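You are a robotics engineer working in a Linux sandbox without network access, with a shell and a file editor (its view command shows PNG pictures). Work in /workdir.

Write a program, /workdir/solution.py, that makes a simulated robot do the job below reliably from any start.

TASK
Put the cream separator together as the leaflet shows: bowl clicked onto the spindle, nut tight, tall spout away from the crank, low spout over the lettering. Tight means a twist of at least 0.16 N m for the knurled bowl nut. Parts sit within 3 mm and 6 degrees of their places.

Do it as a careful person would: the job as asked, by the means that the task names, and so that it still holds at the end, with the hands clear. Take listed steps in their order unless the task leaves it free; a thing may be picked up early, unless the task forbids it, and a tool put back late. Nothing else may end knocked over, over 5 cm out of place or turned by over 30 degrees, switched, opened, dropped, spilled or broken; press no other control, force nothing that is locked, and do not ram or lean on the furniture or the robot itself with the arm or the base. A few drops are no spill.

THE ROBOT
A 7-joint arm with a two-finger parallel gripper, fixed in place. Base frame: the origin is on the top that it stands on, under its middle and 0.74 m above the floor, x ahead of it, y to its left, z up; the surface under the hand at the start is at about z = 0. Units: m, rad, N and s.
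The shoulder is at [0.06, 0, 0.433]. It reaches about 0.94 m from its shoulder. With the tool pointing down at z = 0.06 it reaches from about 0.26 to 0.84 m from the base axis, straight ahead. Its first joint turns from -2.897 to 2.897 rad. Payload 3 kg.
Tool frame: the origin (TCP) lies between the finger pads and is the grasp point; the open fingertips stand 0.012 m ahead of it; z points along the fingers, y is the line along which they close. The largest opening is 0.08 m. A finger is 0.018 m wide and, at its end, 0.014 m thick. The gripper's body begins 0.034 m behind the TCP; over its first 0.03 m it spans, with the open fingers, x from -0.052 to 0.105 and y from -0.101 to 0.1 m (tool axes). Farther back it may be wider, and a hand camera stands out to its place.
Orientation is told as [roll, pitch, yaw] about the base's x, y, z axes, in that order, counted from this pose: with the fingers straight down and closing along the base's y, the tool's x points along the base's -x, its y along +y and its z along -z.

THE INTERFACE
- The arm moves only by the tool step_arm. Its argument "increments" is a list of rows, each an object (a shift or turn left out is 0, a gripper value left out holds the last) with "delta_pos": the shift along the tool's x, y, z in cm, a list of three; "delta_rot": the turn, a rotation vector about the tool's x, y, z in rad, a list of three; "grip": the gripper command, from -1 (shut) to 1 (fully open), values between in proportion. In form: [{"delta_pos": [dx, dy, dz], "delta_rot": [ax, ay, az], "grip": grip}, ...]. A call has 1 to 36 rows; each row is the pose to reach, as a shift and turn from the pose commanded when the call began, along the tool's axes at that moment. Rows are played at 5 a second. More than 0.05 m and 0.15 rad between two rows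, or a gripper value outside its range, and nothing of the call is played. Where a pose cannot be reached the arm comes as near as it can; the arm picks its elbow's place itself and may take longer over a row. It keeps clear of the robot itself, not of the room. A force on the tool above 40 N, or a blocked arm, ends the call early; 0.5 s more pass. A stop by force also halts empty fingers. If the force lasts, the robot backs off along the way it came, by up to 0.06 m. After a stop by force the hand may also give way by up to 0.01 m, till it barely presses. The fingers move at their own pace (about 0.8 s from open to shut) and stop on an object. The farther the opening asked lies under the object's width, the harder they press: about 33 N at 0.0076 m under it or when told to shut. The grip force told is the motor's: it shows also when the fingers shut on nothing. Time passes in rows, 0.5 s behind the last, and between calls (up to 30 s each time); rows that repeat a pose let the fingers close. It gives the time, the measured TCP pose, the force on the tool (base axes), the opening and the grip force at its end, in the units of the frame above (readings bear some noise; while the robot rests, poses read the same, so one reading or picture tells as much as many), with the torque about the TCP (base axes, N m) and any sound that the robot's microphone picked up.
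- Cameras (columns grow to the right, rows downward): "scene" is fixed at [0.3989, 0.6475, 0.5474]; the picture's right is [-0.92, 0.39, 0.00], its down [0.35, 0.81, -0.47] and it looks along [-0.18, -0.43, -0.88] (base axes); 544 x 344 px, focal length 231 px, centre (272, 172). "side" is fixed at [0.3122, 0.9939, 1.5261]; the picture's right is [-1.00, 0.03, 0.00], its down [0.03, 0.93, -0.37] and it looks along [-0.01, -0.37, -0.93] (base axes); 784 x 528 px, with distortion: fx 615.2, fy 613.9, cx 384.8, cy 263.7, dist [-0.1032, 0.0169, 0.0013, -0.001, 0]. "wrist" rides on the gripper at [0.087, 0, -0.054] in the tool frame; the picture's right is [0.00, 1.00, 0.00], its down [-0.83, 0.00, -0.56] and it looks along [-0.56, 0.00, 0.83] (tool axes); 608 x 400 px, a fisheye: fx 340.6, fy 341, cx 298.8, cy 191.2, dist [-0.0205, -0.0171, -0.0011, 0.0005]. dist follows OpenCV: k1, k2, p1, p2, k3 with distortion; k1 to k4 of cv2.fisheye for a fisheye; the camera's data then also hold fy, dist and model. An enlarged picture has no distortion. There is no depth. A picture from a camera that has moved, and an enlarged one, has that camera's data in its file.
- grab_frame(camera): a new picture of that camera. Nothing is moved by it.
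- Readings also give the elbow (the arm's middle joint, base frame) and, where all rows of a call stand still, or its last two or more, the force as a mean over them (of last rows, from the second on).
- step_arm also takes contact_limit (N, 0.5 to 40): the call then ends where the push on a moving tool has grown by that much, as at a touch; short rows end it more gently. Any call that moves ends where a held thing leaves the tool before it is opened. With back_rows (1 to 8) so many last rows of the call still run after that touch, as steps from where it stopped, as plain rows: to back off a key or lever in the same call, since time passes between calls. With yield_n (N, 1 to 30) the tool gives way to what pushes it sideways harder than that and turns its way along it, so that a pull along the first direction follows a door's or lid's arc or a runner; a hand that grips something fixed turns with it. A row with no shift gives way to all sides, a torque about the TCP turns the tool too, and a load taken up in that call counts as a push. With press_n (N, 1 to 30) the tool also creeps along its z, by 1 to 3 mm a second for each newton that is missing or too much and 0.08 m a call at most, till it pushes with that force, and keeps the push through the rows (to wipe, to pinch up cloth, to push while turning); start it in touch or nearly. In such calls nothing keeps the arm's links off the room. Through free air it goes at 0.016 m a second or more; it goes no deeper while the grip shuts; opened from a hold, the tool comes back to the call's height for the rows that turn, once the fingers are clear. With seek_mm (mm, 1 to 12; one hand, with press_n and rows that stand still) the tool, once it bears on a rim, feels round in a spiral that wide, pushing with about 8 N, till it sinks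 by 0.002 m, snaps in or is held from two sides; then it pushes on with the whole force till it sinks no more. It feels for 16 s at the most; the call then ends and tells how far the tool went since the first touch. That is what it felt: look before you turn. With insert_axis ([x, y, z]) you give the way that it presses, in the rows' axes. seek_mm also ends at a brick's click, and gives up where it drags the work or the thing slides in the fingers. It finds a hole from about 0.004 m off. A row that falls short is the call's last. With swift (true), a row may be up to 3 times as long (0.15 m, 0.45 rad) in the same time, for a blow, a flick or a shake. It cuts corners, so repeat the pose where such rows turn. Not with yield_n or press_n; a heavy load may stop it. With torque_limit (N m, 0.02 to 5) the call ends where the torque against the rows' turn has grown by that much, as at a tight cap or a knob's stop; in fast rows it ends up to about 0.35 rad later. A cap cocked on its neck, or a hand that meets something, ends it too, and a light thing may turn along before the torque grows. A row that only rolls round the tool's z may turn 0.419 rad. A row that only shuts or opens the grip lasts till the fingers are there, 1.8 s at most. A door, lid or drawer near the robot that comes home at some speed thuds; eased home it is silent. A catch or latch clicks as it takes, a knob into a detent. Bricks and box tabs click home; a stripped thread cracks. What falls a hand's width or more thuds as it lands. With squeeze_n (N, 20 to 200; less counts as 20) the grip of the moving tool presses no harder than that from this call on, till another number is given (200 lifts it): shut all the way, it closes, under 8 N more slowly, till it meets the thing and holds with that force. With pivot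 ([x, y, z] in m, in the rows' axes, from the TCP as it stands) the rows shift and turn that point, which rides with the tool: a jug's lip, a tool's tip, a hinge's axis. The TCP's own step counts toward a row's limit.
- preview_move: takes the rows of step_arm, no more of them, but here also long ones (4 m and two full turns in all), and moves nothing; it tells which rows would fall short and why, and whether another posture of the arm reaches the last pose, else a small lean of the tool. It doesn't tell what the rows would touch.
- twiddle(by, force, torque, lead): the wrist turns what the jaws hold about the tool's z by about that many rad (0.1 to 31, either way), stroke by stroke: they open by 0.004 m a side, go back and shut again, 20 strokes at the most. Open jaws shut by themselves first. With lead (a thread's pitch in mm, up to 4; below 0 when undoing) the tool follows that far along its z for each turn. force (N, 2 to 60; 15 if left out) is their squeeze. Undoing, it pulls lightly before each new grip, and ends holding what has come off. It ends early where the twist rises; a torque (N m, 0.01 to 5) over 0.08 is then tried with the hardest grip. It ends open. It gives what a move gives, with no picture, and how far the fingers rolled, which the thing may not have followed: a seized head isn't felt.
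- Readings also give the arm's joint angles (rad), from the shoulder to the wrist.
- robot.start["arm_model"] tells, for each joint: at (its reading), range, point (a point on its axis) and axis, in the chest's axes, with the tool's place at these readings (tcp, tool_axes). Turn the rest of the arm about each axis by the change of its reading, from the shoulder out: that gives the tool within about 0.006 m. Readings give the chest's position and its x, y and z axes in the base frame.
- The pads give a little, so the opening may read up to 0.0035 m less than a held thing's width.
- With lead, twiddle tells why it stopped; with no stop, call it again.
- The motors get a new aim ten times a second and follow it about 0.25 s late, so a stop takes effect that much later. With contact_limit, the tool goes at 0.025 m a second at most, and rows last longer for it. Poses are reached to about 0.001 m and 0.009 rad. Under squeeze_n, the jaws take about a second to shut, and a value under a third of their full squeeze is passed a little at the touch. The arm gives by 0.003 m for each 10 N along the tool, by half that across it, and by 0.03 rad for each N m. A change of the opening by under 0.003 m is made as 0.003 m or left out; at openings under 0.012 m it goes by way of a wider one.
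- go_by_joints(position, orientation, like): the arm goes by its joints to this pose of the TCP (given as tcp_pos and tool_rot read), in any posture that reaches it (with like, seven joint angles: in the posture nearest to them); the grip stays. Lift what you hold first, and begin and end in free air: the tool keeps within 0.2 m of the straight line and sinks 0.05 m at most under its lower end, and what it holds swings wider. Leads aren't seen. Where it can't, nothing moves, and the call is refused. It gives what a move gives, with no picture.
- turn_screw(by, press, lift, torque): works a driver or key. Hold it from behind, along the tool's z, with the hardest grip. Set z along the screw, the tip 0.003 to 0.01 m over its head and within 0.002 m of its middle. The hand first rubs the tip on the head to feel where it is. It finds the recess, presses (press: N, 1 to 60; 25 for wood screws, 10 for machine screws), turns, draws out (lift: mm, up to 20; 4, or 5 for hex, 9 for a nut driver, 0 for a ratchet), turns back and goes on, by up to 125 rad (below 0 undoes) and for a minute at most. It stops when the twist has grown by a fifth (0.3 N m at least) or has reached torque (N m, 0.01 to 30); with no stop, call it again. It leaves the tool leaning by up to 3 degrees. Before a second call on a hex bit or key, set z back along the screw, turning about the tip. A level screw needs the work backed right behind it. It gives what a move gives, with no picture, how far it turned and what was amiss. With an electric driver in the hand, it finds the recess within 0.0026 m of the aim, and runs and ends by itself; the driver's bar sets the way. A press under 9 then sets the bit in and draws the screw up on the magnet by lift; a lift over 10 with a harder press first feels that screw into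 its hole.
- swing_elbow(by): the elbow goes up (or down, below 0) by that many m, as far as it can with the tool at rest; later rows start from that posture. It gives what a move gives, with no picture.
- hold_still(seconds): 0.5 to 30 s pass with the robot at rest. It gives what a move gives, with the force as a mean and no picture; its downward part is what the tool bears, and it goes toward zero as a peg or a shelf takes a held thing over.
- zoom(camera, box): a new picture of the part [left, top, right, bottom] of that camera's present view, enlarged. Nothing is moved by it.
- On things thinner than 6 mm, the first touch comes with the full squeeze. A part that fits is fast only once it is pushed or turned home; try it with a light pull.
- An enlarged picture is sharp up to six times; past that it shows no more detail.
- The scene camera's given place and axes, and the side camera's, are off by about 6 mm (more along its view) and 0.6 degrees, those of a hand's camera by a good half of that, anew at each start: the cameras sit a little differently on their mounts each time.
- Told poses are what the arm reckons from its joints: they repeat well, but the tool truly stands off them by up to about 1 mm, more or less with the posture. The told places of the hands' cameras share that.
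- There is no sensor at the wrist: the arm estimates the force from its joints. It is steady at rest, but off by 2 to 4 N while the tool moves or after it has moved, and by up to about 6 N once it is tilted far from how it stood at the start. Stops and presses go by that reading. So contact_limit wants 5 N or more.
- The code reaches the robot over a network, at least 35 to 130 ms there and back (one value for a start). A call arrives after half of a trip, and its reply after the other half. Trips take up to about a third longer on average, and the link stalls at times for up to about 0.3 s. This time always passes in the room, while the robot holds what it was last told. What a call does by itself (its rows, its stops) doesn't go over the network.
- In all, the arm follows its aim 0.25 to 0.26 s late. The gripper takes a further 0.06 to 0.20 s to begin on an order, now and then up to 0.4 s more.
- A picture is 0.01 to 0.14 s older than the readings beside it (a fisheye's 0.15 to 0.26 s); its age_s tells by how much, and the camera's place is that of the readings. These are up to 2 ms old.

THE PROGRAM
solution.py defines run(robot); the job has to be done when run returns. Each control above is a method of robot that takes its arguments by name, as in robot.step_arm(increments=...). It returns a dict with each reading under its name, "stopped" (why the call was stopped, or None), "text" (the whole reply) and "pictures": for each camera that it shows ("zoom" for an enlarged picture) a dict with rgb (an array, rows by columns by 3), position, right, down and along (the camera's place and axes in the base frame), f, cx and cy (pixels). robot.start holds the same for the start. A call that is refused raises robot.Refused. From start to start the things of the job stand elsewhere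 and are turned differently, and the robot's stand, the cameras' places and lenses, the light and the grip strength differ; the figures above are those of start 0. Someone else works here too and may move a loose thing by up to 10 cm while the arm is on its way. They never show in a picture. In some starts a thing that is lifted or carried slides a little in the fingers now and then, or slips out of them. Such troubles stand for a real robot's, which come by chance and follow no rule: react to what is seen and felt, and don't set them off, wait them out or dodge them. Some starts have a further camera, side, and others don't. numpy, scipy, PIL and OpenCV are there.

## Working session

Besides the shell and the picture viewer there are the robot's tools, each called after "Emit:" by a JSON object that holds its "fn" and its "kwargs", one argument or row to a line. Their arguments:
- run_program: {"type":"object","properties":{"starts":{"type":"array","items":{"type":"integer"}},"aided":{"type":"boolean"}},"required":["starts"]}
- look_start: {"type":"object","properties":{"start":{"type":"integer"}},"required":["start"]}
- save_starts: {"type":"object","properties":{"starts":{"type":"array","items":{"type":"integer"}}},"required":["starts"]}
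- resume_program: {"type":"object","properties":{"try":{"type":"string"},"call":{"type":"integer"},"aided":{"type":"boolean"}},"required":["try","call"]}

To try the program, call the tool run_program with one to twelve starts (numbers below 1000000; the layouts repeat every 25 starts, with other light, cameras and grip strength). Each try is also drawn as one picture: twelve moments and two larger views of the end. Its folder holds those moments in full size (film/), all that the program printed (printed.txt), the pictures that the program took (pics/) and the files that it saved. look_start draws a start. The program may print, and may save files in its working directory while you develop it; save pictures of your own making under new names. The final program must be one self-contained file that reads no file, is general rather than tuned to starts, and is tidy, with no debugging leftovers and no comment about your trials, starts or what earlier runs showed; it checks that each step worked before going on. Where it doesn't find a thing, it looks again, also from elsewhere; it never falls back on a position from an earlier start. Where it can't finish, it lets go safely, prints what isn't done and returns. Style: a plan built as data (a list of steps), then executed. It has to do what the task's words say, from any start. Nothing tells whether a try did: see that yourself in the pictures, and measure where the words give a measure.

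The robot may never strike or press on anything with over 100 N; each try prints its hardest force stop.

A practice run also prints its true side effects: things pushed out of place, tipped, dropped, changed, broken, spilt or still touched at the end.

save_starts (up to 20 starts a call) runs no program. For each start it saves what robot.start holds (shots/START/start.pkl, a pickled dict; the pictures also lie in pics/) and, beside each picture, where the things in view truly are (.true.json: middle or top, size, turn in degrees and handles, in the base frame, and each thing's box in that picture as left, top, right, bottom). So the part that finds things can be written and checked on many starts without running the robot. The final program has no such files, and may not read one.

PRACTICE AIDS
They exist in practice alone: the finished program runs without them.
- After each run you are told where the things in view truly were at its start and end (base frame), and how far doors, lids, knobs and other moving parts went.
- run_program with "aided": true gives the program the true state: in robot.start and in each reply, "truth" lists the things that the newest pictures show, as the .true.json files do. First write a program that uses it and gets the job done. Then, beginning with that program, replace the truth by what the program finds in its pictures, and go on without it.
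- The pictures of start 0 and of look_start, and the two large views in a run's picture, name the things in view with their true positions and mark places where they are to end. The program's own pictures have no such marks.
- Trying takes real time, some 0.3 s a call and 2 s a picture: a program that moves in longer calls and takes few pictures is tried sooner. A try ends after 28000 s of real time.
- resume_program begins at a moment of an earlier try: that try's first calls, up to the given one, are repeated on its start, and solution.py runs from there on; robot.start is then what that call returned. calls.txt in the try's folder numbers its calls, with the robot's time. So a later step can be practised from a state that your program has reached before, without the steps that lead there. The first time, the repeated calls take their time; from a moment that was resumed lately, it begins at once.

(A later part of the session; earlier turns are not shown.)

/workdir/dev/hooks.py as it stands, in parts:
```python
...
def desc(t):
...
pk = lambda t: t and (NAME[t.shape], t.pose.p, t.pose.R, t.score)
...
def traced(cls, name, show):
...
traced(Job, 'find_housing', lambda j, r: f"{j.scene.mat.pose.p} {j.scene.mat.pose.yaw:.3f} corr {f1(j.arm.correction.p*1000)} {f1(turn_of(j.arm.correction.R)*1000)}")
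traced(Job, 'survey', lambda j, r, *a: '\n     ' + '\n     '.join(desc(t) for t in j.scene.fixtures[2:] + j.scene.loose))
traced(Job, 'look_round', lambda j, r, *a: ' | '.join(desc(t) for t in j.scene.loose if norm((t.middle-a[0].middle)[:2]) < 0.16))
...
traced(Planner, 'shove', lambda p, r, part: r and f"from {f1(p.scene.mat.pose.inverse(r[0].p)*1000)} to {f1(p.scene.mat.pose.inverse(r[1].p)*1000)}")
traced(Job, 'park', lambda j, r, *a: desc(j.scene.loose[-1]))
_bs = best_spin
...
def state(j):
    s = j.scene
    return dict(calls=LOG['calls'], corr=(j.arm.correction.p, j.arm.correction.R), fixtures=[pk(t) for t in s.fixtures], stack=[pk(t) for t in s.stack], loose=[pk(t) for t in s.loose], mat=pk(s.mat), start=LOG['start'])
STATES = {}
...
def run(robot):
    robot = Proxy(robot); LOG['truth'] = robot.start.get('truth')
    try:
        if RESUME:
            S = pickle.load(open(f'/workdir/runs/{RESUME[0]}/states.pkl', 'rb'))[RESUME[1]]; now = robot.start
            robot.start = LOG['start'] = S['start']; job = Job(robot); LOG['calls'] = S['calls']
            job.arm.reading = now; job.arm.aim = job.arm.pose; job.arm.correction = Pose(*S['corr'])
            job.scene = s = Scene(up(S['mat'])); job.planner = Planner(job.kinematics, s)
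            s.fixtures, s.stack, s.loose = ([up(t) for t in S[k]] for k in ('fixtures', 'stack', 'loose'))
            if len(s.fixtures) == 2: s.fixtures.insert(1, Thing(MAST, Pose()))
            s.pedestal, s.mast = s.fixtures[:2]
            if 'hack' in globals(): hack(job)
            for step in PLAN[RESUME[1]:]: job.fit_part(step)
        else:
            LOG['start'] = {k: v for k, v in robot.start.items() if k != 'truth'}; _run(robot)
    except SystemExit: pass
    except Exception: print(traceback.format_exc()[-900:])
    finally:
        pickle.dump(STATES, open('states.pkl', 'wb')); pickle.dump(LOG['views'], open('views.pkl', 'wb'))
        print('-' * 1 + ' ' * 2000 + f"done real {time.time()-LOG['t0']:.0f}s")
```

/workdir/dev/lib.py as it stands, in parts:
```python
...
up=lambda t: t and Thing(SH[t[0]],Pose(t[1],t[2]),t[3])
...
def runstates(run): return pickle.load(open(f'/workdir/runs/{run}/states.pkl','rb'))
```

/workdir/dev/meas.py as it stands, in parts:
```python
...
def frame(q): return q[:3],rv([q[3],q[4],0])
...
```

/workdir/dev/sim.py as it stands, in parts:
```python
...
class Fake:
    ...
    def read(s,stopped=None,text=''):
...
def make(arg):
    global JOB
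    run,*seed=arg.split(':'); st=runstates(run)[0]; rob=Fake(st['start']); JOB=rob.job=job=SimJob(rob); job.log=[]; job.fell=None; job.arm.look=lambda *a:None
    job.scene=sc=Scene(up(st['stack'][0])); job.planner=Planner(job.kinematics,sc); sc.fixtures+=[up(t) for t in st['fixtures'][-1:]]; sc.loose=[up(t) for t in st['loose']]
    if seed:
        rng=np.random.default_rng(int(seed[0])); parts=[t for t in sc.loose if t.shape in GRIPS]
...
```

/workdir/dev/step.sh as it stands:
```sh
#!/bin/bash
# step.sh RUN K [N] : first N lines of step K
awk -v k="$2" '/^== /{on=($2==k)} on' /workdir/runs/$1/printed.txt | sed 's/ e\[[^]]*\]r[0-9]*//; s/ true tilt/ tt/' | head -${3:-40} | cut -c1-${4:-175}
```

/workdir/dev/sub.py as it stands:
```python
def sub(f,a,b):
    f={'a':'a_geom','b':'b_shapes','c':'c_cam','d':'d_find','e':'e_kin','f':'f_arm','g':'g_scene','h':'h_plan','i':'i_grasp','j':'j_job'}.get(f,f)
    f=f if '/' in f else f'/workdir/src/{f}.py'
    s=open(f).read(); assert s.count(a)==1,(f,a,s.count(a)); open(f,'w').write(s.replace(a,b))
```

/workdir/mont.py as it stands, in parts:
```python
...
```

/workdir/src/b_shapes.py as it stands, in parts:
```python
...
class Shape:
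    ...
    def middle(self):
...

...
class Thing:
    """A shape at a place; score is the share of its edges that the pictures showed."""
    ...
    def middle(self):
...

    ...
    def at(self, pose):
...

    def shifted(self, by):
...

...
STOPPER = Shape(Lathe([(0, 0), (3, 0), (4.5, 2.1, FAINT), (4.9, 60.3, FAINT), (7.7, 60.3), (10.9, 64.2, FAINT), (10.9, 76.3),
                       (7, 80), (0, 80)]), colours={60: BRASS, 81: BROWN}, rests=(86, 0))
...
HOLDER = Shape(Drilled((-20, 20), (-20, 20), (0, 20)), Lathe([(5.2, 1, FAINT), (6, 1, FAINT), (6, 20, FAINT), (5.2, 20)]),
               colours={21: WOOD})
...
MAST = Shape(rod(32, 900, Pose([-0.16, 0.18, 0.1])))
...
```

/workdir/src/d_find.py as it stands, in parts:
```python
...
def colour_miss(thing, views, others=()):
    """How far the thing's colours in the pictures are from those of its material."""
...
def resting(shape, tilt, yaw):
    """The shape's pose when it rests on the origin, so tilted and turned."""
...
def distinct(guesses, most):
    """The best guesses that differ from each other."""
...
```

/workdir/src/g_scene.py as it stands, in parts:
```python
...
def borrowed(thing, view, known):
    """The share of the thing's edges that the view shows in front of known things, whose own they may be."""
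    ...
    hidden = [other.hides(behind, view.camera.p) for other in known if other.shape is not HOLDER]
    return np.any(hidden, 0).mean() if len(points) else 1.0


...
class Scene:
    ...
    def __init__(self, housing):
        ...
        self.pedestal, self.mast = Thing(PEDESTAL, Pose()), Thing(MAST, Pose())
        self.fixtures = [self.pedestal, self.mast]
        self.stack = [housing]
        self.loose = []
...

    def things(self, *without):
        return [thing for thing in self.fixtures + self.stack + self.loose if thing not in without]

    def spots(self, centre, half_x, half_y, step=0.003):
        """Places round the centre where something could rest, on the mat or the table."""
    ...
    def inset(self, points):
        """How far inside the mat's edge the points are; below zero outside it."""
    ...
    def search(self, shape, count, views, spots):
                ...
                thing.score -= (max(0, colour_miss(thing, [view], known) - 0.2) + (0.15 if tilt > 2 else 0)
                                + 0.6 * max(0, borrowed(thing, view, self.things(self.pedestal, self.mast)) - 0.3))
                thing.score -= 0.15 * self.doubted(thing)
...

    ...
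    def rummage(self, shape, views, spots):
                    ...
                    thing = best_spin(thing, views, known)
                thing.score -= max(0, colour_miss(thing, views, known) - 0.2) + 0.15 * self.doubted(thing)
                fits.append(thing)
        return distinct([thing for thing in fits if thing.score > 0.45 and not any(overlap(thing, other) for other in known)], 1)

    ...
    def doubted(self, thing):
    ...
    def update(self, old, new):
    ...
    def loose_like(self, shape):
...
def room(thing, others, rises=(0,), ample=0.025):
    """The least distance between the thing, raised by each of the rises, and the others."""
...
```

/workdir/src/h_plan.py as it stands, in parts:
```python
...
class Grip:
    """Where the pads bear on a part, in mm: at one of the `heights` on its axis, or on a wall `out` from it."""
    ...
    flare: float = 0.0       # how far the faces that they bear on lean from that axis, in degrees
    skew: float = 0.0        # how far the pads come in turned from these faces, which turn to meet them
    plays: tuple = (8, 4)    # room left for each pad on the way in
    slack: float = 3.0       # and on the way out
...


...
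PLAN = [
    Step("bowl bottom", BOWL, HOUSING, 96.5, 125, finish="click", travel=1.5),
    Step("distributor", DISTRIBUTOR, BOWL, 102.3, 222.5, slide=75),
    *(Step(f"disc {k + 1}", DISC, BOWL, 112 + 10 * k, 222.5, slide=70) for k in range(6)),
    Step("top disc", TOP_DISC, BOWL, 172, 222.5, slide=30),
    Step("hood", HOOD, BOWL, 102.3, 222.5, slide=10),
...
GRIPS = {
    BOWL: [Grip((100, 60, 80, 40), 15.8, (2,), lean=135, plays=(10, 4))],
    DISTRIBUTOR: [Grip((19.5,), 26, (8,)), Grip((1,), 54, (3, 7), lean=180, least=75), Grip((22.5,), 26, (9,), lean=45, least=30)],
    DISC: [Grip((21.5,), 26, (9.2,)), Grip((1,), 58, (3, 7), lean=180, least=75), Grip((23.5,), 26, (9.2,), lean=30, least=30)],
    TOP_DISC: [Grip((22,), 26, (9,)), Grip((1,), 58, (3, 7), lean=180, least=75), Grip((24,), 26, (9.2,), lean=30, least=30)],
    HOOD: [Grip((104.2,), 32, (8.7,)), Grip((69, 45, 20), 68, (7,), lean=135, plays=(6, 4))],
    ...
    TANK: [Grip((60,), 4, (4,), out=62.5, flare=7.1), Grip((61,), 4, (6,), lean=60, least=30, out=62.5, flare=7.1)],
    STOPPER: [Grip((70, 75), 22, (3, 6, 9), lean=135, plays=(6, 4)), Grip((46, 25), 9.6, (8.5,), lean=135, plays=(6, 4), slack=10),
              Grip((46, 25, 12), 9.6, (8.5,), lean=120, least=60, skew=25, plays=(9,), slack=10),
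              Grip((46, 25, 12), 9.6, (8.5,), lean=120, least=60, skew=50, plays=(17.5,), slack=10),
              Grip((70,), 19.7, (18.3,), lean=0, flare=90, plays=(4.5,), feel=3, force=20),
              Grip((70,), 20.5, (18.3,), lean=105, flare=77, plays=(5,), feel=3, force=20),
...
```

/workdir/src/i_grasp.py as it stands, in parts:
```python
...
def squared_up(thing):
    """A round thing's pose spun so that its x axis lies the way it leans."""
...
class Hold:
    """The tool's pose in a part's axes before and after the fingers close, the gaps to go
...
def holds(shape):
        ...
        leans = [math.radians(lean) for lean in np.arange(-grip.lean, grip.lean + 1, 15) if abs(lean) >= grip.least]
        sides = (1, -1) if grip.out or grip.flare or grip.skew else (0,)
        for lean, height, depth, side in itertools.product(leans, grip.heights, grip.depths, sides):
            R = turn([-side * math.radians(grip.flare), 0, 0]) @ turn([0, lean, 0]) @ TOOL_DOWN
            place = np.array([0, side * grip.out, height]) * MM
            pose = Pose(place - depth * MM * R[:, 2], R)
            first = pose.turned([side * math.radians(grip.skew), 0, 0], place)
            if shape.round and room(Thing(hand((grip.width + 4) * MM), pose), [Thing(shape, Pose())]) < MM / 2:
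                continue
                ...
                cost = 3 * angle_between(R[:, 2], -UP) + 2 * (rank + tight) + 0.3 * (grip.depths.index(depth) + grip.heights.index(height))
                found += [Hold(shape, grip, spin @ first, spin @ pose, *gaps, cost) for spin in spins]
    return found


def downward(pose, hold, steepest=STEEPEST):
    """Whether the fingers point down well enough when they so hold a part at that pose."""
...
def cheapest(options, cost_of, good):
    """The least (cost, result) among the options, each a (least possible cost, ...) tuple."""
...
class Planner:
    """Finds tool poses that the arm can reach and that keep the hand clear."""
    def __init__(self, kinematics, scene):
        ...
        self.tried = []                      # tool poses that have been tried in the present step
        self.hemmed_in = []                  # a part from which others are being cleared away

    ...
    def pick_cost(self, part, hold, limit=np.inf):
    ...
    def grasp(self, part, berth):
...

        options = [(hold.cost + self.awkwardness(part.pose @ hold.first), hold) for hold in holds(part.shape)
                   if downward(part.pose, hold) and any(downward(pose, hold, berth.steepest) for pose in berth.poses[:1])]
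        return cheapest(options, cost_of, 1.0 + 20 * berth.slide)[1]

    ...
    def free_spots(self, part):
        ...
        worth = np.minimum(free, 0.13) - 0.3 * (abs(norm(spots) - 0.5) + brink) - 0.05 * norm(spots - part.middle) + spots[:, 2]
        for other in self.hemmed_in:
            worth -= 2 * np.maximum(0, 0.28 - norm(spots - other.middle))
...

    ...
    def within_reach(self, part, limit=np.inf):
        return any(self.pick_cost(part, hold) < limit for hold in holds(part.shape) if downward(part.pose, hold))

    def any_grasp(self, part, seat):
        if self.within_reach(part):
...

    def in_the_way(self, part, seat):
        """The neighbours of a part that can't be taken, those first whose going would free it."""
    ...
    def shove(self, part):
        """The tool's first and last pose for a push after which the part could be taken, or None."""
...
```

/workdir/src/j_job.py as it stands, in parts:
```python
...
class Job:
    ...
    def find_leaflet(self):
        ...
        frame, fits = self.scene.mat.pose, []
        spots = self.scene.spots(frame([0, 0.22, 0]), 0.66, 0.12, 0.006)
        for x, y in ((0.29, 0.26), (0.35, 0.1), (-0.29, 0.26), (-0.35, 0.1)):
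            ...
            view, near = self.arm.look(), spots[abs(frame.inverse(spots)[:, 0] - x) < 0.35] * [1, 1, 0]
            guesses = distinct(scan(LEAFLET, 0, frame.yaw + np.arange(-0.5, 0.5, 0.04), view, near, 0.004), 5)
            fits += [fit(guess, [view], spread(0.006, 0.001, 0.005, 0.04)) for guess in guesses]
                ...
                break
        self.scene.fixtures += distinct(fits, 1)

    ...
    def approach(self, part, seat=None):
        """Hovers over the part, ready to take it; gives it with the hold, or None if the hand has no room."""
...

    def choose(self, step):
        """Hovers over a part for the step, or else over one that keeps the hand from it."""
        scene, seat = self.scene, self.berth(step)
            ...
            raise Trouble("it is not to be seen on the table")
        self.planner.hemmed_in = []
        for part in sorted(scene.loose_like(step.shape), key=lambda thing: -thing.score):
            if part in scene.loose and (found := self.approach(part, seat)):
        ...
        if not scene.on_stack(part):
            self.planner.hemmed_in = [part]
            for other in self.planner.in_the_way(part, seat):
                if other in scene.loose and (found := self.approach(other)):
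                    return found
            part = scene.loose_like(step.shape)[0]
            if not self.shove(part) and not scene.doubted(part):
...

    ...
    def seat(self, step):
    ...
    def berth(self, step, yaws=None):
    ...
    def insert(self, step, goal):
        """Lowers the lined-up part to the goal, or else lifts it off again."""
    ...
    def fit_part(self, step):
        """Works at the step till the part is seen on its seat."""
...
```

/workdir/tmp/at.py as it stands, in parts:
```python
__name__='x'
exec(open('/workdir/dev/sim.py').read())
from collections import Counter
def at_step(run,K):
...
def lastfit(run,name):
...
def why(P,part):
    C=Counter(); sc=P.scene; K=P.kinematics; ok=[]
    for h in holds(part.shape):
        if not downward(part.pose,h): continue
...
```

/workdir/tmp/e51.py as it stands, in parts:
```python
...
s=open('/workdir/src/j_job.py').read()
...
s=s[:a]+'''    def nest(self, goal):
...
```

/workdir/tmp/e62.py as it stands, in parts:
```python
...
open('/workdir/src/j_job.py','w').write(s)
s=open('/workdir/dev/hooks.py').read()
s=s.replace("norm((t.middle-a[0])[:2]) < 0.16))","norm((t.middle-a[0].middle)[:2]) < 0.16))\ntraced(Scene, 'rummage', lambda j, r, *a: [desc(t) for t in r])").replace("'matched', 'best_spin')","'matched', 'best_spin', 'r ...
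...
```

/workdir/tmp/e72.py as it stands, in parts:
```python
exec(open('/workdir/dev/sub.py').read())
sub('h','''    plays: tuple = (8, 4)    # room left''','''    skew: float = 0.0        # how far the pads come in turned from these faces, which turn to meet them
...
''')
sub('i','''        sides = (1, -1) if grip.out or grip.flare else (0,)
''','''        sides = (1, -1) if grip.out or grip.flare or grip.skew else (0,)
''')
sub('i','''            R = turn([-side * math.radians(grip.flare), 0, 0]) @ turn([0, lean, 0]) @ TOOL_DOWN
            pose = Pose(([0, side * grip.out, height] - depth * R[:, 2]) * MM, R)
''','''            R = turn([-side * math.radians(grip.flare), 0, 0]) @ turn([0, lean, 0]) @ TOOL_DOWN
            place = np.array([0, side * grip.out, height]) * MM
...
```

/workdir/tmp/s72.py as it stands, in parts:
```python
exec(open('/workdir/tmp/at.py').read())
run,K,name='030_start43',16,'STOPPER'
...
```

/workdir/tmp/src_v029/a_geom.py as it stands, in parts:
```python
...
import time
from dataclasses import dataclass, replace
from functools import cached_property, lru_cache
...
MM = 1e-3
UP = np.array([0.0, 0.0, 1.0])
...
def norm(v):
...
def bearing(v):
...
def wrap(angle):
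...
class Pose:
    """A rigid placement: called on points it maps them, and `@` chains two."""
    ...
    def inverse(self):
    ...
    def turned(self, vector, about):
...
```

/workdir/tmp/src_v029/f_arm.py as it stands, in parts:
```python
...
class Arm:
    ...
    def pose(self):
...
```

```bash
cd /workdir && cat > tmp/s73.py <<'E'
exec(open('/workdir/dev/lib.py').read())
import os
best={}
for d in sorted(glob.glob('/workdir/runs/02[2-9]_*')+glob.glob('/workdir/runs/03*')):
    try: st=runstates(os.path.basename(d))[0]
    except Exception: continue
    if len(st['loose'])>=17: best[int(d.split('start')[1])%25]=os.path.basename(d)
print(best)
for L,run in sorted(best.items()):
    st=runstates(run)[0]; F=up(st['stack'][0]).pose; s=f"{L:2d} H{np.round(F.p[:2]*1000).astype(int)} {math.degrees(F.yaw):4.0f} L{np.round(F.inverse(st['fixtures'][-1][1])[:2]*1000).astype(int)}"
    for n in ('STOPPER','HOLDER','BOWL','HOOD','FLOAT','TALL_SPOUT','DISTRIBUTOR'):
        t=[up(t) for t in st['loose'] if t[0]==n]
        if t: t=t[0]; s+=f" {n[:4]}{np.round(F.inverse(t.middle)[:2]*1000).astype(int)}"+(f"t{math.degrees(t.pose.tilt):.0f}" if t.pose.tilt>0.1 else '')+(f"/{math.degrees(wrap(bearing(t.pose.axis)-F.yaw)):.0f}" if t.pose.tilt>1 else '')
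    print(s)
E
python3 tmp/s73.py
```

```text
{0: '030_start25', 1: '030_start26', 14: '030_start39', 16: '030_start41', 17: '030_start42', 3: '030_start28', 8: '028_start33', 9: '028_start34', 6: '028_start31', 7: '028_start32', 10: '030_start35', 11: '030_start36', 12: '030_start62', 2: '027_start2', 4: '027_start4', 5: '027_start5', 13: '028_start38', 15: '030_start40', 18: '030_start43', 19: '030_start44'}
 0 H[251 363]  135 L[347 235] STOP[137 119]t105/89 HOLD[209  90] BOWL[-127  -46]t99/15 HOOD[-164   76] FLOA[412 -73] TALL[-358  105] DIST[-489 -172]
 1 H[217 258]  135 L[576 230] STOP[204 120]t85/-178 HOLD[209  91] BOWL[-166  -40] HOOD[-198  185]t90/94 FLOA[ 466 -174] TALL[-431  151]t7 DIST[-456   -9]t16
 2 H[285 329]  135 L[354 209] STOP[171 126]t101/89 HOLD[211  90] BOWL[-165  -39] HOOD[-194   89] FLOA[476 -74] TALL[-330  138]t13 DIST[-479 -112]
 3 H[435 130]   90 L[319 196] STOP[142 150] HOLD[210  91] BOWL[-115  -43]t106/-65 HOOD[-150  117] FLOA[ 485 -142] TALL[-348  157]t8 DIST[-472 -102]
 4 H[ 400 -217]   45 L[339 205] STOP[210  90] HOLD[210  90] BOWL[-166  -39] HOOD[-136   94] FLOA[ 424 -186] TALL[-307   80] DIST[-430 -175]
 5 H[286 329]  135 L[338 192] STOP[190 140] HOLD[210  91] BOWL[-165  -40] HOOD[-102  119] FLOA[ 479 -148] TALL[-417  100] DIST[-458  -42]t15
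 6 H[385 179]   90 L[328 206] STOP[176 168]t91/169 HOLD[210  90] BOWL[-155  -23]t106/-113 HOOD[-130  101] FLOA[466 -18] TALL[-310   94] DIST[-456 -115]t15
 7 H[286 329]  135 L[372 172] STOP[180 146]t91/16 HOLD[210  91] BOWL[-165  -39] HOOD[-163  114] FLOA[ 412 -136] TALL[-368  134]t16 DIST[-439 -175]
 8 H[181 294]  135 L[422 225] STOP[242 182]t85/150 HOLD[210  90] BOWL[-169   -8]t106/148 HOOD[-179   89] FLOA[ 436 -183] TALL[-389  151]t9 DIST[-430 -191]
 9 H[385 180]   90 L[330 255] STOP[128 143]t98/27 HOLD[209  91] BOWL[-173    4]t106/114 HOOD[-173  123] FLOA[479 -99] TALL[-407  145]t9 DIST[-410 -184]
10 H[251 363]  135 L[355 242] STOP[152 118]t81/-109 HOLD[210  90] BOWL[-164  -39] HOOD[-184   78] FLOA[467 -98] TALL[-375  155]t9 DIST[-428 -178]
11 H[216 400]  135 L[346 254] STOP[173  99]t83/100 HOLD[210  91] BOWL[-165  -40] HOOD[-142   62] FLOA[ 373 -157] TALL[-351  137]t13 DIST[-453 -140]t16
12 H[215 329]  135 L[425 193] STOP[187 118]t86/26 HOLD[210  91] BOWL[-165  -40] HOOD[-161  126] FLOA[ 428 -153] TALL[-340   77] DIST[-477 -191]
13 H[215 400]  135 L[353 236] STOP[178 113]t84/-145 HOLD[210  89] BOWL[-165  -39] HOOD[-137   66] FLOA[ 414 -103] TALL[-375  175]t6 DIST[-433 -151]
14 H[285 328]  135 L[408 218] STOP[240 106]t84/-65 HOLD[210  91] BOWL[-165  -40] HOOD[422 251]t90/-5 FLOA[ 472 -164] TALL[-334  121] DIST[-465  -72]
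15 H[435 230]   90 L[306 217] STOP[137 106]t84/-84 HOLD[211  91] BOWL[-165  -40] HOOD[-237  121] FLOA[ 410 -176] TALL[-399   93] DIST[-459  -44]t14
16 H[252 364]  135 L[351 199] STOP[179 111]t83/-132 HOLD[209  91] BOWL[-122  -82]t106/-15 HOOD[-188  122] FLOA[ 469 -121] TALL[-397  128] DIST[-490 -135]
17 H[434 129]   90 L[348 244] STOP[227 135]t98/139 HOLD[210  90] BOWL[-169  -51]t107/-133 HOOD[-185  130] FLOA[ 345 -163] TALL[-344  155]t9 DIST[-473  -12]
18 H[286 259]  135 L[451 188] STOP[145 126]t104/65 HOLD[209  91] BOWL[-122  -55]t100/3 HOOD[-146   95] FLOA[ 436 -118] TALL[-339  144]t11 DIST[-476  -60]
19 H[181 294]  135 L[394 362] STOP[533 289] HOLD[210  91] BOWL[-165  -40] HOOD[-196  124] FLOA[ 463 -180] TALL[-359  152]t9 DIST[-488 -103]
```

```bash
cd /workdir && cat > tmp/e73.py <<'E'
exec(open('/workdir/dev/sub.py').read())
sub('h','''    skew: float = 0.0        # how far the pads come in turned from these faces, which turn to meet them
''','''    skew: float = 0.0        # how far askew the pads may come onto the lying part, which they turn as they close
''')
sub('h','''Grip((46, 25), 9.6, (8.5,), lean=135, plays=(6, 4), slack=10),
              Grip((46, 25, 12), 9.6, (8.5,), lean=120, least=60, skew=25, plays=(9,), slack=10),
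              Grip((46, 25, 12), 9.6, (8.5,), lean=120, least=60, skew=50, plays=(17.5,), slack=10),
''','''Grip((46, 25), 9.6, (8.5,), lean=135, plays=(6, 4), slack=10),
              Grip((44, 36, 28, 20, 12), 9.6, (8.5,), lean=120, least=60, skew=60, plays=(4,), slack=10),
''')
sub('i','''        sides = (1, -1) if grip.out or grip.flare or grip.skew else (0,)
''','''        sides = (1, -1) if grip.out or grip.flare else (0,)
''')
sub('i','''            place = np.array([0, side * grip.out, height]) * MM
            pose = Pose(place - depth * MM * R[:, 2], R)
            first = pose.turned([side * math.radians(grip.skew), 0, 0], place)
''','''            pose = Pose(([0, side * grip.out, height] - depth * R[:, 2]) * MM, R)
''')
sub('i','''                found += [Hold(shape, grip, spin @ first, spin @ pose, *gaps, cost) for spin in spins]
    return found

''','''                found += [Hold(shape, grip, spin @ pose, spin @ pose, *gaps, cost) for spin in spins]
    return found


def askew(part, hold):
    """That hold on a lying part, with the pads coming in turned about the vertical by various angles."""
    up = UP @ part.pose.R
    if abs(hold.pose.R[:, 1] @ up) < 0.05:
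        for angle in np.radians(np.arange(-hold.grip.skew, hold.grip.skew + 1, 7.5)):
            opening = hold.opening + hold.width * (1 / math.cos(angle) - 1) + 0.018 * abs(math.tan(angle))
            first = hold.pose.turned(up * angle, hold.pose(UP * hold.grip.depths[0] * MM))
            yield replace(hold, first=first, opening=opening, cost=hold.cost + 2 * abs(angle))


def holds_on(part):
    """The holds in which the fingers point down at the part as it now rests."""
    plain = [hold for hold in holds(part.shape) if downward(part.pose, hold)]
    return [way for hold in plain for way in (askew(part, hold) if hold.grip.skew else [hold])]

''')
sub('i','''hold) for hold in holds(part.shape)
                   if downward(part.pose, hold) and any(downward(pose, hold, berth.steepest) for pose in berth.poses[:1])]''','''hold) for hold in holds_on(part)
                   if any(downward(pose, hold, berth.steepest) for pose in berth.poses[:1])]''')
sub('i',"for hold in holds(part.shape) if downward(part.pose, hold))","for hold in holds_on(part))")
sub('/workdir/tmp/at.py',"for h in holds(part.shape):","for h in holds_on(part):")
E
python3 tmp/e73.py; cat > tmp/s70.py <<'E'
exec(open('/workdir/tmp/at.py').read())
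for run,K,name in (('030_start43',16,'STOPPER'),):
    job,rob=at_step(run,K); sc=job.scene; P=job.planner
    part=sc.update(sc.loose_like(SH[name])[0],squared_up(lastfit(run,name)))
    print(run,part.middle,part.pose.axis)
    for h in why(P,part): print(h.pose.p,h.opening,(part.pose@h.first).axis,P.pick_cost(part,h))
    t0=time.time(); job.fit_part(PLAN[K]); print(job.log,time.time()-t0)
E
export OMP_NUM_THREADS=1; python3 tmp/s70.py | grep -v '^   (\([013456]\)'
```

```text
030_start43 [0.094 0.274 0.015] [-0.939 -0.321 -0.124]
   (2, 'forearm LEAFLET') 4
   (2, 'ground') 562
   (2, 'hit BOWL+CHAMBER+DISC+HOOD+HOUSING+LOW_SPOUT+TALL_SPOUT+TANK+TOP_DISC') 2
   (2, 'hit BOWL+CHAMBER+FLOAT+HOOD+HOUSING+LOW_SPOUT+PEDESTAL+TALL_SPOUT+TANK') 3
   (2, 'hit BOWL+CHAMBER+HOUSING+LOW_SPOUT+TALL_SPOUT+TANK') 1
   (2, 'hit CHAMBER+FLOAT+HOUSING+LOW_SPOUT+PEDESTAL+TALL_SPOUT+TANK') 2
   (2, 'hit CHAMBER+FLOAT+LOW_SPOUT+PEDESTAL+TALL_SPOUT+TANK') 5
   (2, 'hit CHAMBER+HOOD+HOUSING+LOW_SPOUT+TALL_SPOUT+TANK') 1
   (2, 'hit CHAMBER+HOUSING+LOW_SPOUT+PEDESTAL+TALL_SPOUT+TANK') 8
   (2, 'hit CHAMBER+HOUSING+LOW_SPOUT+TALL_SPOUT+TANK') 5
   (2, 'hit HOUSING') 1
   (2, 'hit HOUSING+PEDESTAL') 4
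   (2, 'hit HOUSING+PEDESTAL+TANK') 9
   (2, 'hit HOUSING+TANK') 8
   (2, 'hit LEAFLET+PEDESTAL') 12
   (2, 'hit LOW_SPOUT+PEDESTAL+TANK') 1
   (2, 'hit PEDESTAL') 145
   (2, 'hit PEDESTAL+TANK') 20
   (2, 'hit TANK') 5
   (2, 'self') 12
   (2, 'slide') 40
stopper: there was no room for the hand round it
stopper: it is not to be seen on the table
['noshove'] 96.14709258079529
```

```bash
cd /workdir && grep -E 'find_leaflet|^     (LEAF|STOP|HOLD)' runs/030_start44/printed.txt | cut -c1-170; dev/step.sh 030_start44 16 200 190 | grep -v '^    #' | head -40; ls runs/030_start44/o*LEAF*
```

```text
  find_leaflet@30: LEAFLET [394.4 361.9 -16.1] tilt 0.1 yaw -32 s0.53 moved [-18.7 -12.1 0.7]
  find_leaflet@30: LEAFLET [463.8 320.4 -17.0] tilt 0.5 yaw -32 s0.47 moved [5.1 -1.3 -0.1]
  find_leaflet@30: LEAFLET [393.1 346.0 -13.8] tilt 1.0 yaw -27 s0.42 moved [4.9 -13.0 3.1]
  find_leaflet@30: LEAFLET [464.7 321.6 -17.7] tilt 0.5 yaw -31 s0.47 moved [10.5 -17.9 -0.9]
  find_leaflet@30: LEAFLET [532.5 277.2 -17.4] tilt 0.9 yaw -31 s0.39 moved [3.3 -5.4 -0.6]
     LEAFLET [394.4 361.9 -16.1] tilt 0.1 yaw -32 s0.53
     HOLDER [210.3 90.5 0.0] tilt 0.0 yaw -90 s0.84
     STOPPER [532.9 288.7 -10.0] tilt 0.0 yaw -133 s0.61 err [-352.4 154.6 0.4] true tilt 0
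     LEAFLET [394.4 361.9 -16.1] tilt 0.1 yaw -32 s0.53
     HOLDER [210.3 90.5 0.0] tilt 0.0 yaw -90 s0.84
     STOPPER [172.8 146.8 -10.0] tilt 0.0 yaw -118 s0.55 err [2.3 -0.2 0.4] true tilt 0
== 16 stopper after call 442 real 5035s
  any_grasp (12.3s): STOPPER grip 0 z76 open 34 lean 45 tool tilt 45
  inspect@446: STOPPER [535.4 281.7 2.3] tilt 12.1 yaw 45 s0.23 err [-357.3 158.9 11.8] tt 0 moved [-4.8 4.3 11.4]
  inspect@446: STOPPER [554.6 272.0 2.2] tilt 21.8 yaw 35 s0.15 err [-366.7 171.6 9.7] tt 0 moved [-14.3 17.0 9.3]
  rummage (29.1s): ['STOPPER [561.9 367.6 -28.4] tilt 48.7 yaw -124 s0.46 err [-403.0 134.9 -31.7] tt 0']
  look_round (76.5s): STOPPER [561.9 367.6 -28.4] tilt 48.7 yaw -124 s0.46 err [-403.0 134.9 -31.7] tt 0
stopper: things are not where they were
  any_grasp (23.4s): None
  rummage (28.0s): ['STOPPER [528.7 297.1 43.7] tilt 35.0 yaw -91 s0.54 err [-333.7 152.9 46.9] tt 0']
  look_round (59.7s): STOPPER [528.7 297.1 43.7] tilt 35.0 yaw -91 s0.54 err [-333.7 152.9 46.9] tt 0
stopper: things are not where they were
  any_grasp (4.1s): STOPPER grip 0 z73 open 34 lean 15 tool tilt 48
  inspect@470: STOPPER [536.3 288.2 34.4] tilt 40.4 yaw -111 s0.21 err [-328.7 155.4 35.3] tt 0 moved [5.0 2.4 -11.6]
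  inspect@470: STOPPER [555.6 278.0 36.1] tilt 27.4 yaw -136 s0.22 err [-342.8 181.4 42.0] tt 0 moved [-9.1 28.5 -4.8]
  look_round (27.8s): STOPPER [477.6 345.7 -10.0] tilt 0.0 yaw -135 s0.41 err [-353.8 75.2 0.4] tt 0
stopper: things are not where they were
  any_grasp (44.4s): STOPPER grip 0 z79 open 34 lean 60 tool tilt 60
  inspect@482: STOPPER [474.8 351.7 -10.0] tilt 5.1 yaw -127 s0.33 err [-356.1 72.5 0.2] tt 0 moved [-2.3 -2.7 -0.1]
  inspect@482: STOPPER [453.6 355.8 1.1] tilt 21.6 yaw -118 s0.40 err [-348.6 65.1 8.7] tt 0 moved [5.2 -10.1 8.3]
  rummage (25.9s): ['STOPPER [547.1 309.0 -48.0] tilt 3.7 yaw -109 s0.54 err [-374.3 150.6 -37.7] tt 0']
  look_round (74.7s): STOPPER [547.1 309.0 -48.0] tilt 3.7 yaw -109 s0.54 err [-374.3 150.6 -37.7] tt 0
stopper: things are not where they were
  any_grasp (29.8s): None
  rummage (31.5s): []
  look_round (64.6s): 
stopper: things are not where they were
  survey (151.1s): 
     LEAFLET [394.4 361.9 -16.1] tilt 0.1 yaw -32 s0.53
     HOLDER [210.3 90.5 0.0] tilt 0.0 yaw -90 s0.84
     STOPPER [172.8 146.8 -10.0] tilt 0.0 yaw -118 s0.55 err [2.3 -0.2 0.4] tt 0
  any_grasp (4.9s): STOPPER grip 0 z73 open 34 lean 15 tool tilt 15
stopper: there is no clear way for the arm
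  any_grasp (3.4s): STOPPER grip 0 z73 open 34 lean 15 tool tilt 15
  inspect@529: STOPPER [173.8 150.7 -7.9] tilt 1.6 yaw -166 s0.75 err [-0.4 -1.4 2.5] tt 0 moved [-2.7 -1.2 2.1]
  in_hand@534: STOPPER [172.5 152.3 32.4] tilt 2.3 yaw -163 s0.73 err [-0.6 -2.0 2.7] tt 0 moved [0.1 -0.8 -0.2]
  in_hand@543: STOPPER [4.5 -1.5 309.2] tilt 1.3 yaw -122 s0.76 err [0.6 -0.5 0.6] tt 2 moved [-1.4 2.6 -1.6]
  in_hand@545: STOPPER [1.6 -0.8 310.9] tilt 0.6 yaw -124 s0.75 err [0.6 -0.6 0.3] tt 1 moved [0.2 0.5 -0.0]
  seat STOPPER [0.4 0.2 273.8] tilt 0.5 yaw -121 s0.79 err [0.2 0.3 0.2] tt 0 off [-0.1 0.3 0.1]
The separator is together.
-                                                                                                                                                                                             
runs/030_start44/o030_LEAFLET.jpg
```

```bash
cd /workdir && python3 mont.py tmp/m.jpg 2 760 runs/030_start44/o030_LEAFLET.jpg runs/030_start44/o446_STOPPER.jpg runs/030_start44/film/11_* runs/030_start44/pics/000_scene.png
```

```text
(no output)
```

View /workdir/tmp/m.jpg

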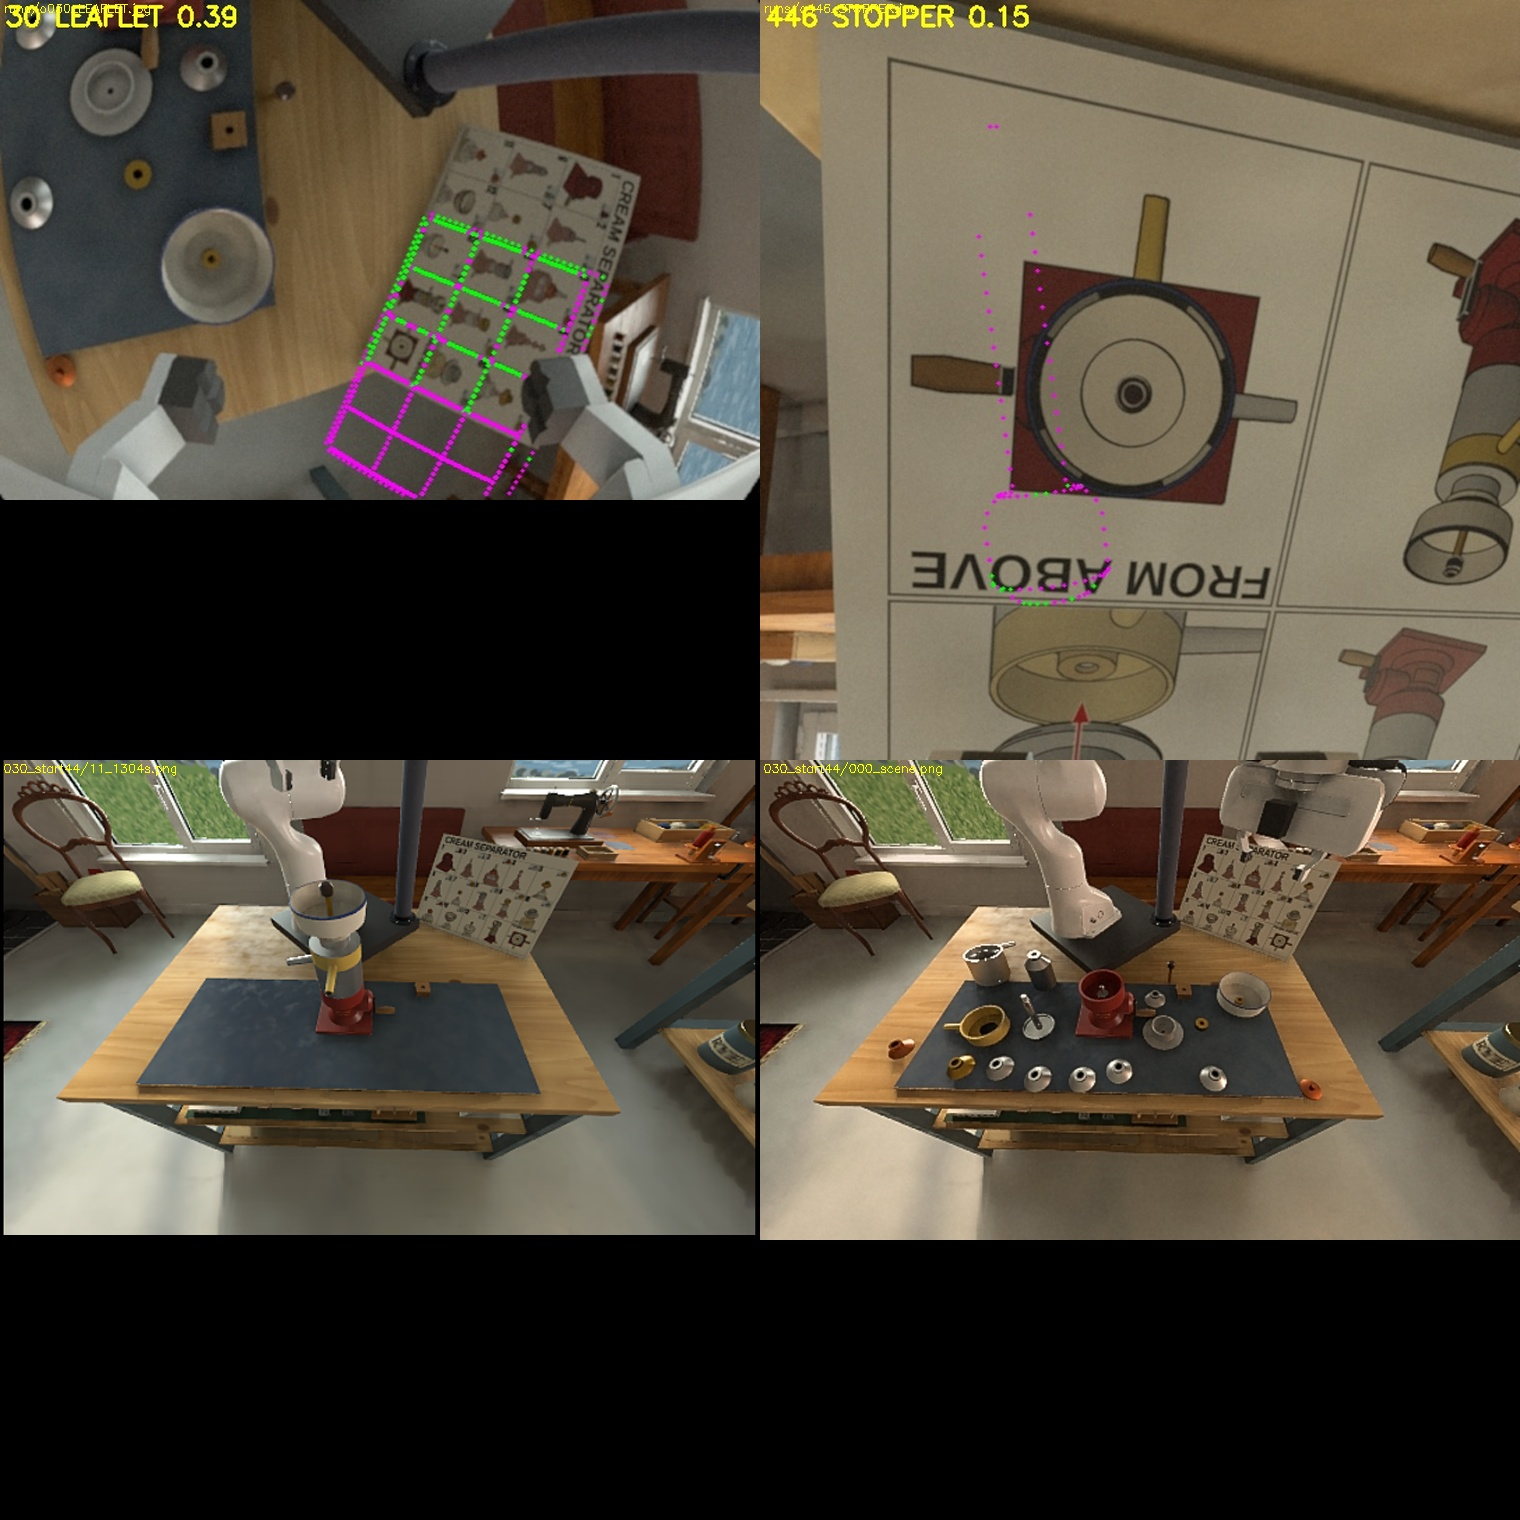

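```bash
cd /workdir && cat > tmp/e74.py <<'E'
exec(open('/workdir/dev/sub.py').read())
sub('j',"spots = self.scene.spots(frame([0, 0.22, 0]), 0.66, 0.12, 0.006)","spots = self.scene.spots(frame([0, 0.26, 0]), 0.66, 0.16, 0.006)")
sub('j',"frame.yaw + np.arange(-0.5, 0.5, 0.04)","frame.yaw + np.arange(-0.8, 0.8, 0.04)")
sub('j',"self.scene.fixtures += distinct(fits, 1)","self.scene.leaflets = distinct(fits, 1)")
sub('g',"        self.fixtures = [self.pedestal, self.mast]\n","        self.leaflets = []\n")
sub('g',"for thing in self.fixtures + self.stack + self.loose if","for thing in [self.pedestal, self.mast, *self.leaflets, *self.stack, *self.loose] if")
sub('g',"borrowed(thing, view, self.things(self.pedestal, self.mast))","borrowed(thing, view, known + self.leaflets)")
sub('g',"                thing.score -= max(0, colour_miss(thing, views, known) - 0.2) + 0.15 * self.doubted(thing)\n",
"                thing.score -= max(0, colour_miss(thing, views, known) - 0.2) + 0.15 * self.doubted(thing)\n                thing.score -= 0.6 * max(0, borrowed(thing, view, self.leaflets) - 0.3)\n")
sub('g',"return np.any(hidden, 0).mean() if len(points) else 1.0","return np.any(hidden, 0).mean() if len(points) else 1.0")
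sub('i','''    def any_grasp(self, part, seat):''','''    def shut_in_by(self, coming):
        """The loose parts that could no longer be taken with ease once that one is on the stack."""
        def ease(part, *added):
            planner = Planner(self.kinematics, copy(self.scene))
            planner.scene.loose = [*self.scene.loose_like(HOLDER), *added]
            return cheapest([(0, hold) for hold in holds_on(part)], lambda hold, limit: (planner.pick_cost(part, hold, limit), hold), 8)[0]

        return [part for part in self.scene.loose if part.shape in GRIPS and part.shape is not coming.shape
                and norm((part.middle - coming.middle)[:2]) < 0.25 and (later := ease(part, coming)) > 8 and ease(part) < later - 4]

    def any_grasp(self, part, seat):''')
sub('a',"from dataclasses import","from copy import copy\nfrom dataclasses import")
sub('j','''        self.planner.hemmed_in = []
        for part in sorted(''','''        coming = Thing(step.shape, self.seat(step))
        for part in self.planner.shut_in_by(coming):
            self.planner.shunned = [coming]
            if part in scene.loose and (found := self.approach(part) or self.make_room(part)):
                return found
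        self.planner.shunned = []
        for part in sorted(''')
sub('j','''            self.planner.hemmed_in = [part]
            for other in self.planner.in_the_way(part, seat):
                if other in scene.loose and (found := self.approach(other)):
                    return found
''','''            if found := self.make_room(part, seat):
                return found
''')
sub('j','''    def choose(self, step):
        """Hovers over a part for the step, or else over one that keeps the hand from it."""''','''    def make_room(self, part, seat=None):
        """Like `approach`, for a neighbour that keeps the hand from the part."""
        part = min(self.scene.loose_like(part.shape), key=lambda seen: norm(seen.middle - part.middle))
        self.planner.shunned = [part]
        neighbours = self.planner.in_the_way(part, seat)
        return next(filter(None, (self.approach(other) for other in neighbours if other in self.scene.loose)), None)

    def choose(self, step):
        """Hovers over the part to take next: one that the step would shut in, the step's own, or one that is in its way."""''')
sub('i',"self.hemmed_in = []                  # a part from which others are being cleared away","self.shunned = []                    # things from which a part is being cleared away")
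sub('i',"for other in self.hemmed_in:","for other in self.shunned:")
sub('/workdir/dev/hooks.py',"j.scene.fixtures[2:]","j.scene.leaflets")
sub('/workdir/dev/hooks.py',"fixtures=[pk(t) for t in s.fixtures]","fixtures=[pk(t) for t in [s.pedestal, s.mast] + s.leaflets]")
sub('/workdir/dev/hooks.py','''            s.fixtures, s.stack, s.loose = ([up(t) for t in S[k]] for k in ('fixtures', 'stack', 'loose'))
            if len(s.fixtures) == 2: s.fixtures.insert(1, Thing(MAST, Pose()))
            s.pedestal, s.mast = s.fixtures[:2]
''','''            s.leaflets, s.stack, s.loose = ([up(t) for t in S[k]] for k in ('fixtures', 'stack', 'loose'))
            s.leaflets = s.leaflets[-1:]
''')
sub('/workdir/dev/hooks.py',"traced(Job, 'park',","""_si = Planner.shut_in_by
def _shut(p, c):
    r = _si(p, c)
    if r: print('  shut in:', [desc(t) for t in r])
    return r
Planner.shut_in_by = _shut
traced(Job, 'park',""")
sub('/workdir/dev/sim.py',"sc.fixtures+=[up","sc.leaflets=[up")
E
python3 tmp/e74.py; cat > tmp/s70.py <<'E'
exec(open('/workdir/tmp/at.py').read())
run='030_start43'
job,rob=at_step(run,11); sc=job.scene; P=job.planner
part=sc.update(sc.loose_like(STOPPER)[0],squared_up(lastfit(run,'STOPPER')))
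for K in range(11,17):
    t0=time.time(); job.log=[]; job.fit_part(PLAN[K]); print(K,job.log,round(time.time()-t0),[sc.mat.pose.inverse(t.middle) for t in sc.loose_like(STOPPER)])
E
export OMP_NUM_THREADS=1; python3 tmp/s70.py
```

```text
11 [] 22 [array([0.146, 0.126, 0.005])]
12 [] 17 [array([0.146, 0.126, 0.005])]
13 [] 21 [array([0.146, 0.126, 0.005])]
14 [] 57 [array([0.146, 0.126, 0.005])]
15 ['t97tank g2/8'] 38 [array([-0.24 , -0.04 ,  0.009])]
16 ['aside42/25', 't86g0/11', 'aside25/25', 't86g0/41'] 32 []
```

```bash
cd /workdir && cat > tmp/s74.py <<'E'
exec(open('/workdir/tmp/at.py').read())
RUNS={0: '030_start25', 1: '030_start26', 14: '030_start39', 16: '030_start41', 17: '030_start42', 3: '030_start28', 8: '028_start33', 9: '028_start34', 6: '028_start31', 7: '028_start32', 10: '030_start35', 11: '030_start36', 12: '030_start62', 2: '027_start2', 4: '027_start4', 5: '027_start5', 13: '028_start38', 15: '030_start40', 18: '030_start43', 19: '030_start44'}
def settle(sc,shape,xy,yaw,tilts):
    best=None
    for tilt in np.radians(tilts):
        t=Thing(shape,resting(shape,tilt,yaw).shifted(np.r_[xy,0])); c=t.cloud
        t=t.shifted(UP*(np.where(sc.inset(c)>0,0.01,0)-c[:,2]).max())
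        if best is None or t.middle[2]<best.middle[2]: best=t
    return best
def sample(L,seed):
    rng=np.random.default_rng(seed); job,rob=make(RUNS[L]); sc=job.scene; sc.loose=sc.loose_like(HOLDER)
    while True:
        xy=sc.mat.pose([rng.uniform(.12,.26),rng.uniform(.09,.185),0])[:2]
        t=settle(sc,STOPPER,xy,rng.uniform(0,math.tau),np.arange(72,110,1.0))
        if room(t,sc.things())>0.0005: break
    sc.loose.append(squared_up(t)); return job,rob
if sys.argv[0].endswith('s74.py'):
  for seed in range(int(sys.argv[1]),int(sys.argv[2])):
    L=(1,8,12,18,19,2,7,14,5,0,16,10,6,17)[seed%14]; job,rob=sample(L,seed); sc=job.scene; P=job.planner; t=sc.loose[-1]; t0=time.time(); r=[]
    for K in (11,16):
        while len(sc.stack)<=K: s=PLAN[len(sc.stack)-1]; sc.stack.append(Thing(s.shape,job.seat(s)))
        c,h=cheapest([(h.cost,h) for h in holds_on(t)],lambda h,l:(P.pick_cost(t,h,l),h),8); r.append(f"{c:.0f}g{GRIPS[STOPPER].index(h.grip)}" if h else 'none')
    if r==['none','none']: r.append('shove' if P.shove(t) else 'FAIL')
    print(seed,L,np.round(sc.mat.pose.inverse(t.middle)[:2]*1000),round(math.degrees(t.pose.tilt)),round(math.degrees(wrap(bearing(t.pose.axis)-sc.mat.pose.yaw))),r,round(time.time()-t0),flush=True)
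E
export OMP_NUM_THREADS=1; (timeout 560 python3 tmp/s74.py 0 42 > tmp/a.txt 2>&1 &) ; timeout 560 python3 tmp/s74.py 42 84 > tmp/b.txt 2>&1; sleep 5; cat tmp/a.txt tmp/b.txt | paste - - | column -t -s$'\t'
```

```text
bash: column: command not found
```

```bash
cd /workdir && cat tmp/a.txt tmp/b.txt | tr -d "'" | paste - -
```

```text
0 1 [122. 167.] 84 -166 [none, none, FAIL] 73	1 8 [192. 180.] 84 -83 [11g0, 11g0] 0
2 12 [133. 147.] 93 127 [14g0, 14g0] 2	3 18 [132. 112.] 84 154 [14g1, 17g1] 10
4 19 [131. 148.] 84 1 [17g3, 16g3] 1	5 2 [233. 167.] 84 50 [14g0, 14g0] 1
6 7 [137.  95.] 84 171 [15g0, 16g2] 11	7 14 [208. 175.] 84 144 [16g1, 16g1] 2
8 5 [166. 184.] 84 -20 [14g3, 14g3] 9	9 0 [242. 117.] 90 82 [4g0, 4g0] 0
10 16 [141. 139.] 75 -86 [6g0, 11g0] 1	11 10 [138. 137.] 94 81 [11g0, 11g0] 0
12 6 [145. 123.] 84 -7 [12g0, 12g0] 1	13 17 [241. 171.] 84 -158 [8g1, 8g1] 0
14 1 [236. 124.] 90 118 [12g0, 12g0] 1	15 8 [217. 168.] 84 -11 [15g3, 15g3] 9
16 12 [169. 149.] 75 -127 [8g0, 10g0] 2	17 18 [180. 148.] 93 130 [19g2, 19g2] 7
18 19 [176. 158.] 82 -34 [11g2, 11g2] 1	19 2 [179. 178.] 84 -37 [11g0, 11g0] 0
20 7 [134. 184.] 84 115 [none, none, FAIL] 41	21 14 [229. 148.] 93 121 [9g0, 9g0] 1
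22 5 [171. 109.] 81 -103 [15g3, 16g3] 8	23 0 [217. 151.] 75 -89 [10g1, 10g1] 1
24 16 [166. 128.] 90 72 [7g0, 7g0] 2	25 10 [143.  90.] 84 -57 [15g2, 15g2] 4
42 1 [228. 132.] 86 174 [15g1, 15g1] 5	43 8 [237. 146.] 75 -54 [9g1, 9g1] 1
44 12 [137. 115.] 84 11 [11g0, 11g0] 1	45 18 [200. 140.] 94 140 [none, none, FAIL] 18
46 19 [207. 179.] 84 -104 [8g0, 8g0] 0	47 2 [224. 162.] 84 32 [13g1, 13g1] 2
48 7 [149. 100.] 83 -104 [10g0, 13g0] 5	49 14 [171. 146.] 84 6 [12g3, 12g3] 1
50 5 [256. 112.] 90 98 [9g0, 9g0] 1	51 0 [252. 119.] 81 -43 [2g0, 2g0] 0
52 16 [206. 145.] 93 52 [15g2, 15g2] 3	53 10 [122. 158.] 84 -16 [14g2, 14g2] 1
54 6 [151. 139.] 75 -62 [10g0, 10g0] 0	55 17 [237. 173.] 84 -12 [9g0, 9g0] 0
56 1 [221. 142.] 75 -50 [14g1, 14g1] 1	57 8 [216. 134.] 89 168 [14g3, 14g3] 3
58 12 [163. 174.] 84 -48 [16g2, 16g2] 1	59 18 [202. 168.] 79 -93 [9g0, 9g0] 0
60 19 [165.  93.] 84 -115 [9g0, 15g0] 3	61 2 [172. 163.] 93 106 [12g0, 12g0] 1
62 7 [153. 169.] 84 -127 [none, none, FAIL] 52	63 14 [198. 184.] 84 -64 [8g0, 8g0] 0
64 5 [258. 149.] 75 -81 [12g0, 12g0] 1	65 0 [127. 139.] 80 0 [12g0, 12g0] 0
66 16 [249. 156.] 76 -109 [5g0, 5g0] 0	67 10 [162. 147.] 90 20 [11g3, 11g3] 1
68 6 [138. 140.] 94 130 [15g2, 17g2] 5	69 17 [201. 140.] 75 -139 [15g1, 15g1] 5
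70 1 [173. 159.] 84 -19 [21g4, 21g4] 17	71 8 [155. 140.] 94 139 [9g1, 10g1] 2
72 12 [136. 158.] 84 -23 [11g1, 11g1] 1	73 18 [258. 111.] 82 -123 [19g2, 19g2] 8
74 19 [245. 139.] 94 109 [9g0, 9g0] 1	75 2 [150. 105.] 84 104 [4g0, 4g0] 1
76 7 [169. 108.] 82 -115 [14g0, 14g0] 5	77 14 [230. 142.] 75 -47 [12g1, 12g1] 1
78 5 [173. 121.] 90 74 [7g0, 7g0] 1	79 0 [125.  98.] 83 -90 [14g1, 15g0] 6
80 16 [142. 170.] 84 -26 [13g3, 13g3] 8	81 10 [126. 177.] 84 123 [12g0, 12g0] 2
82 6 [260. 171.] 84 -12 [12g3, 12g3] 11	83 17 [163. 123.] 84 -1 [11g1, 11g1] 1
```

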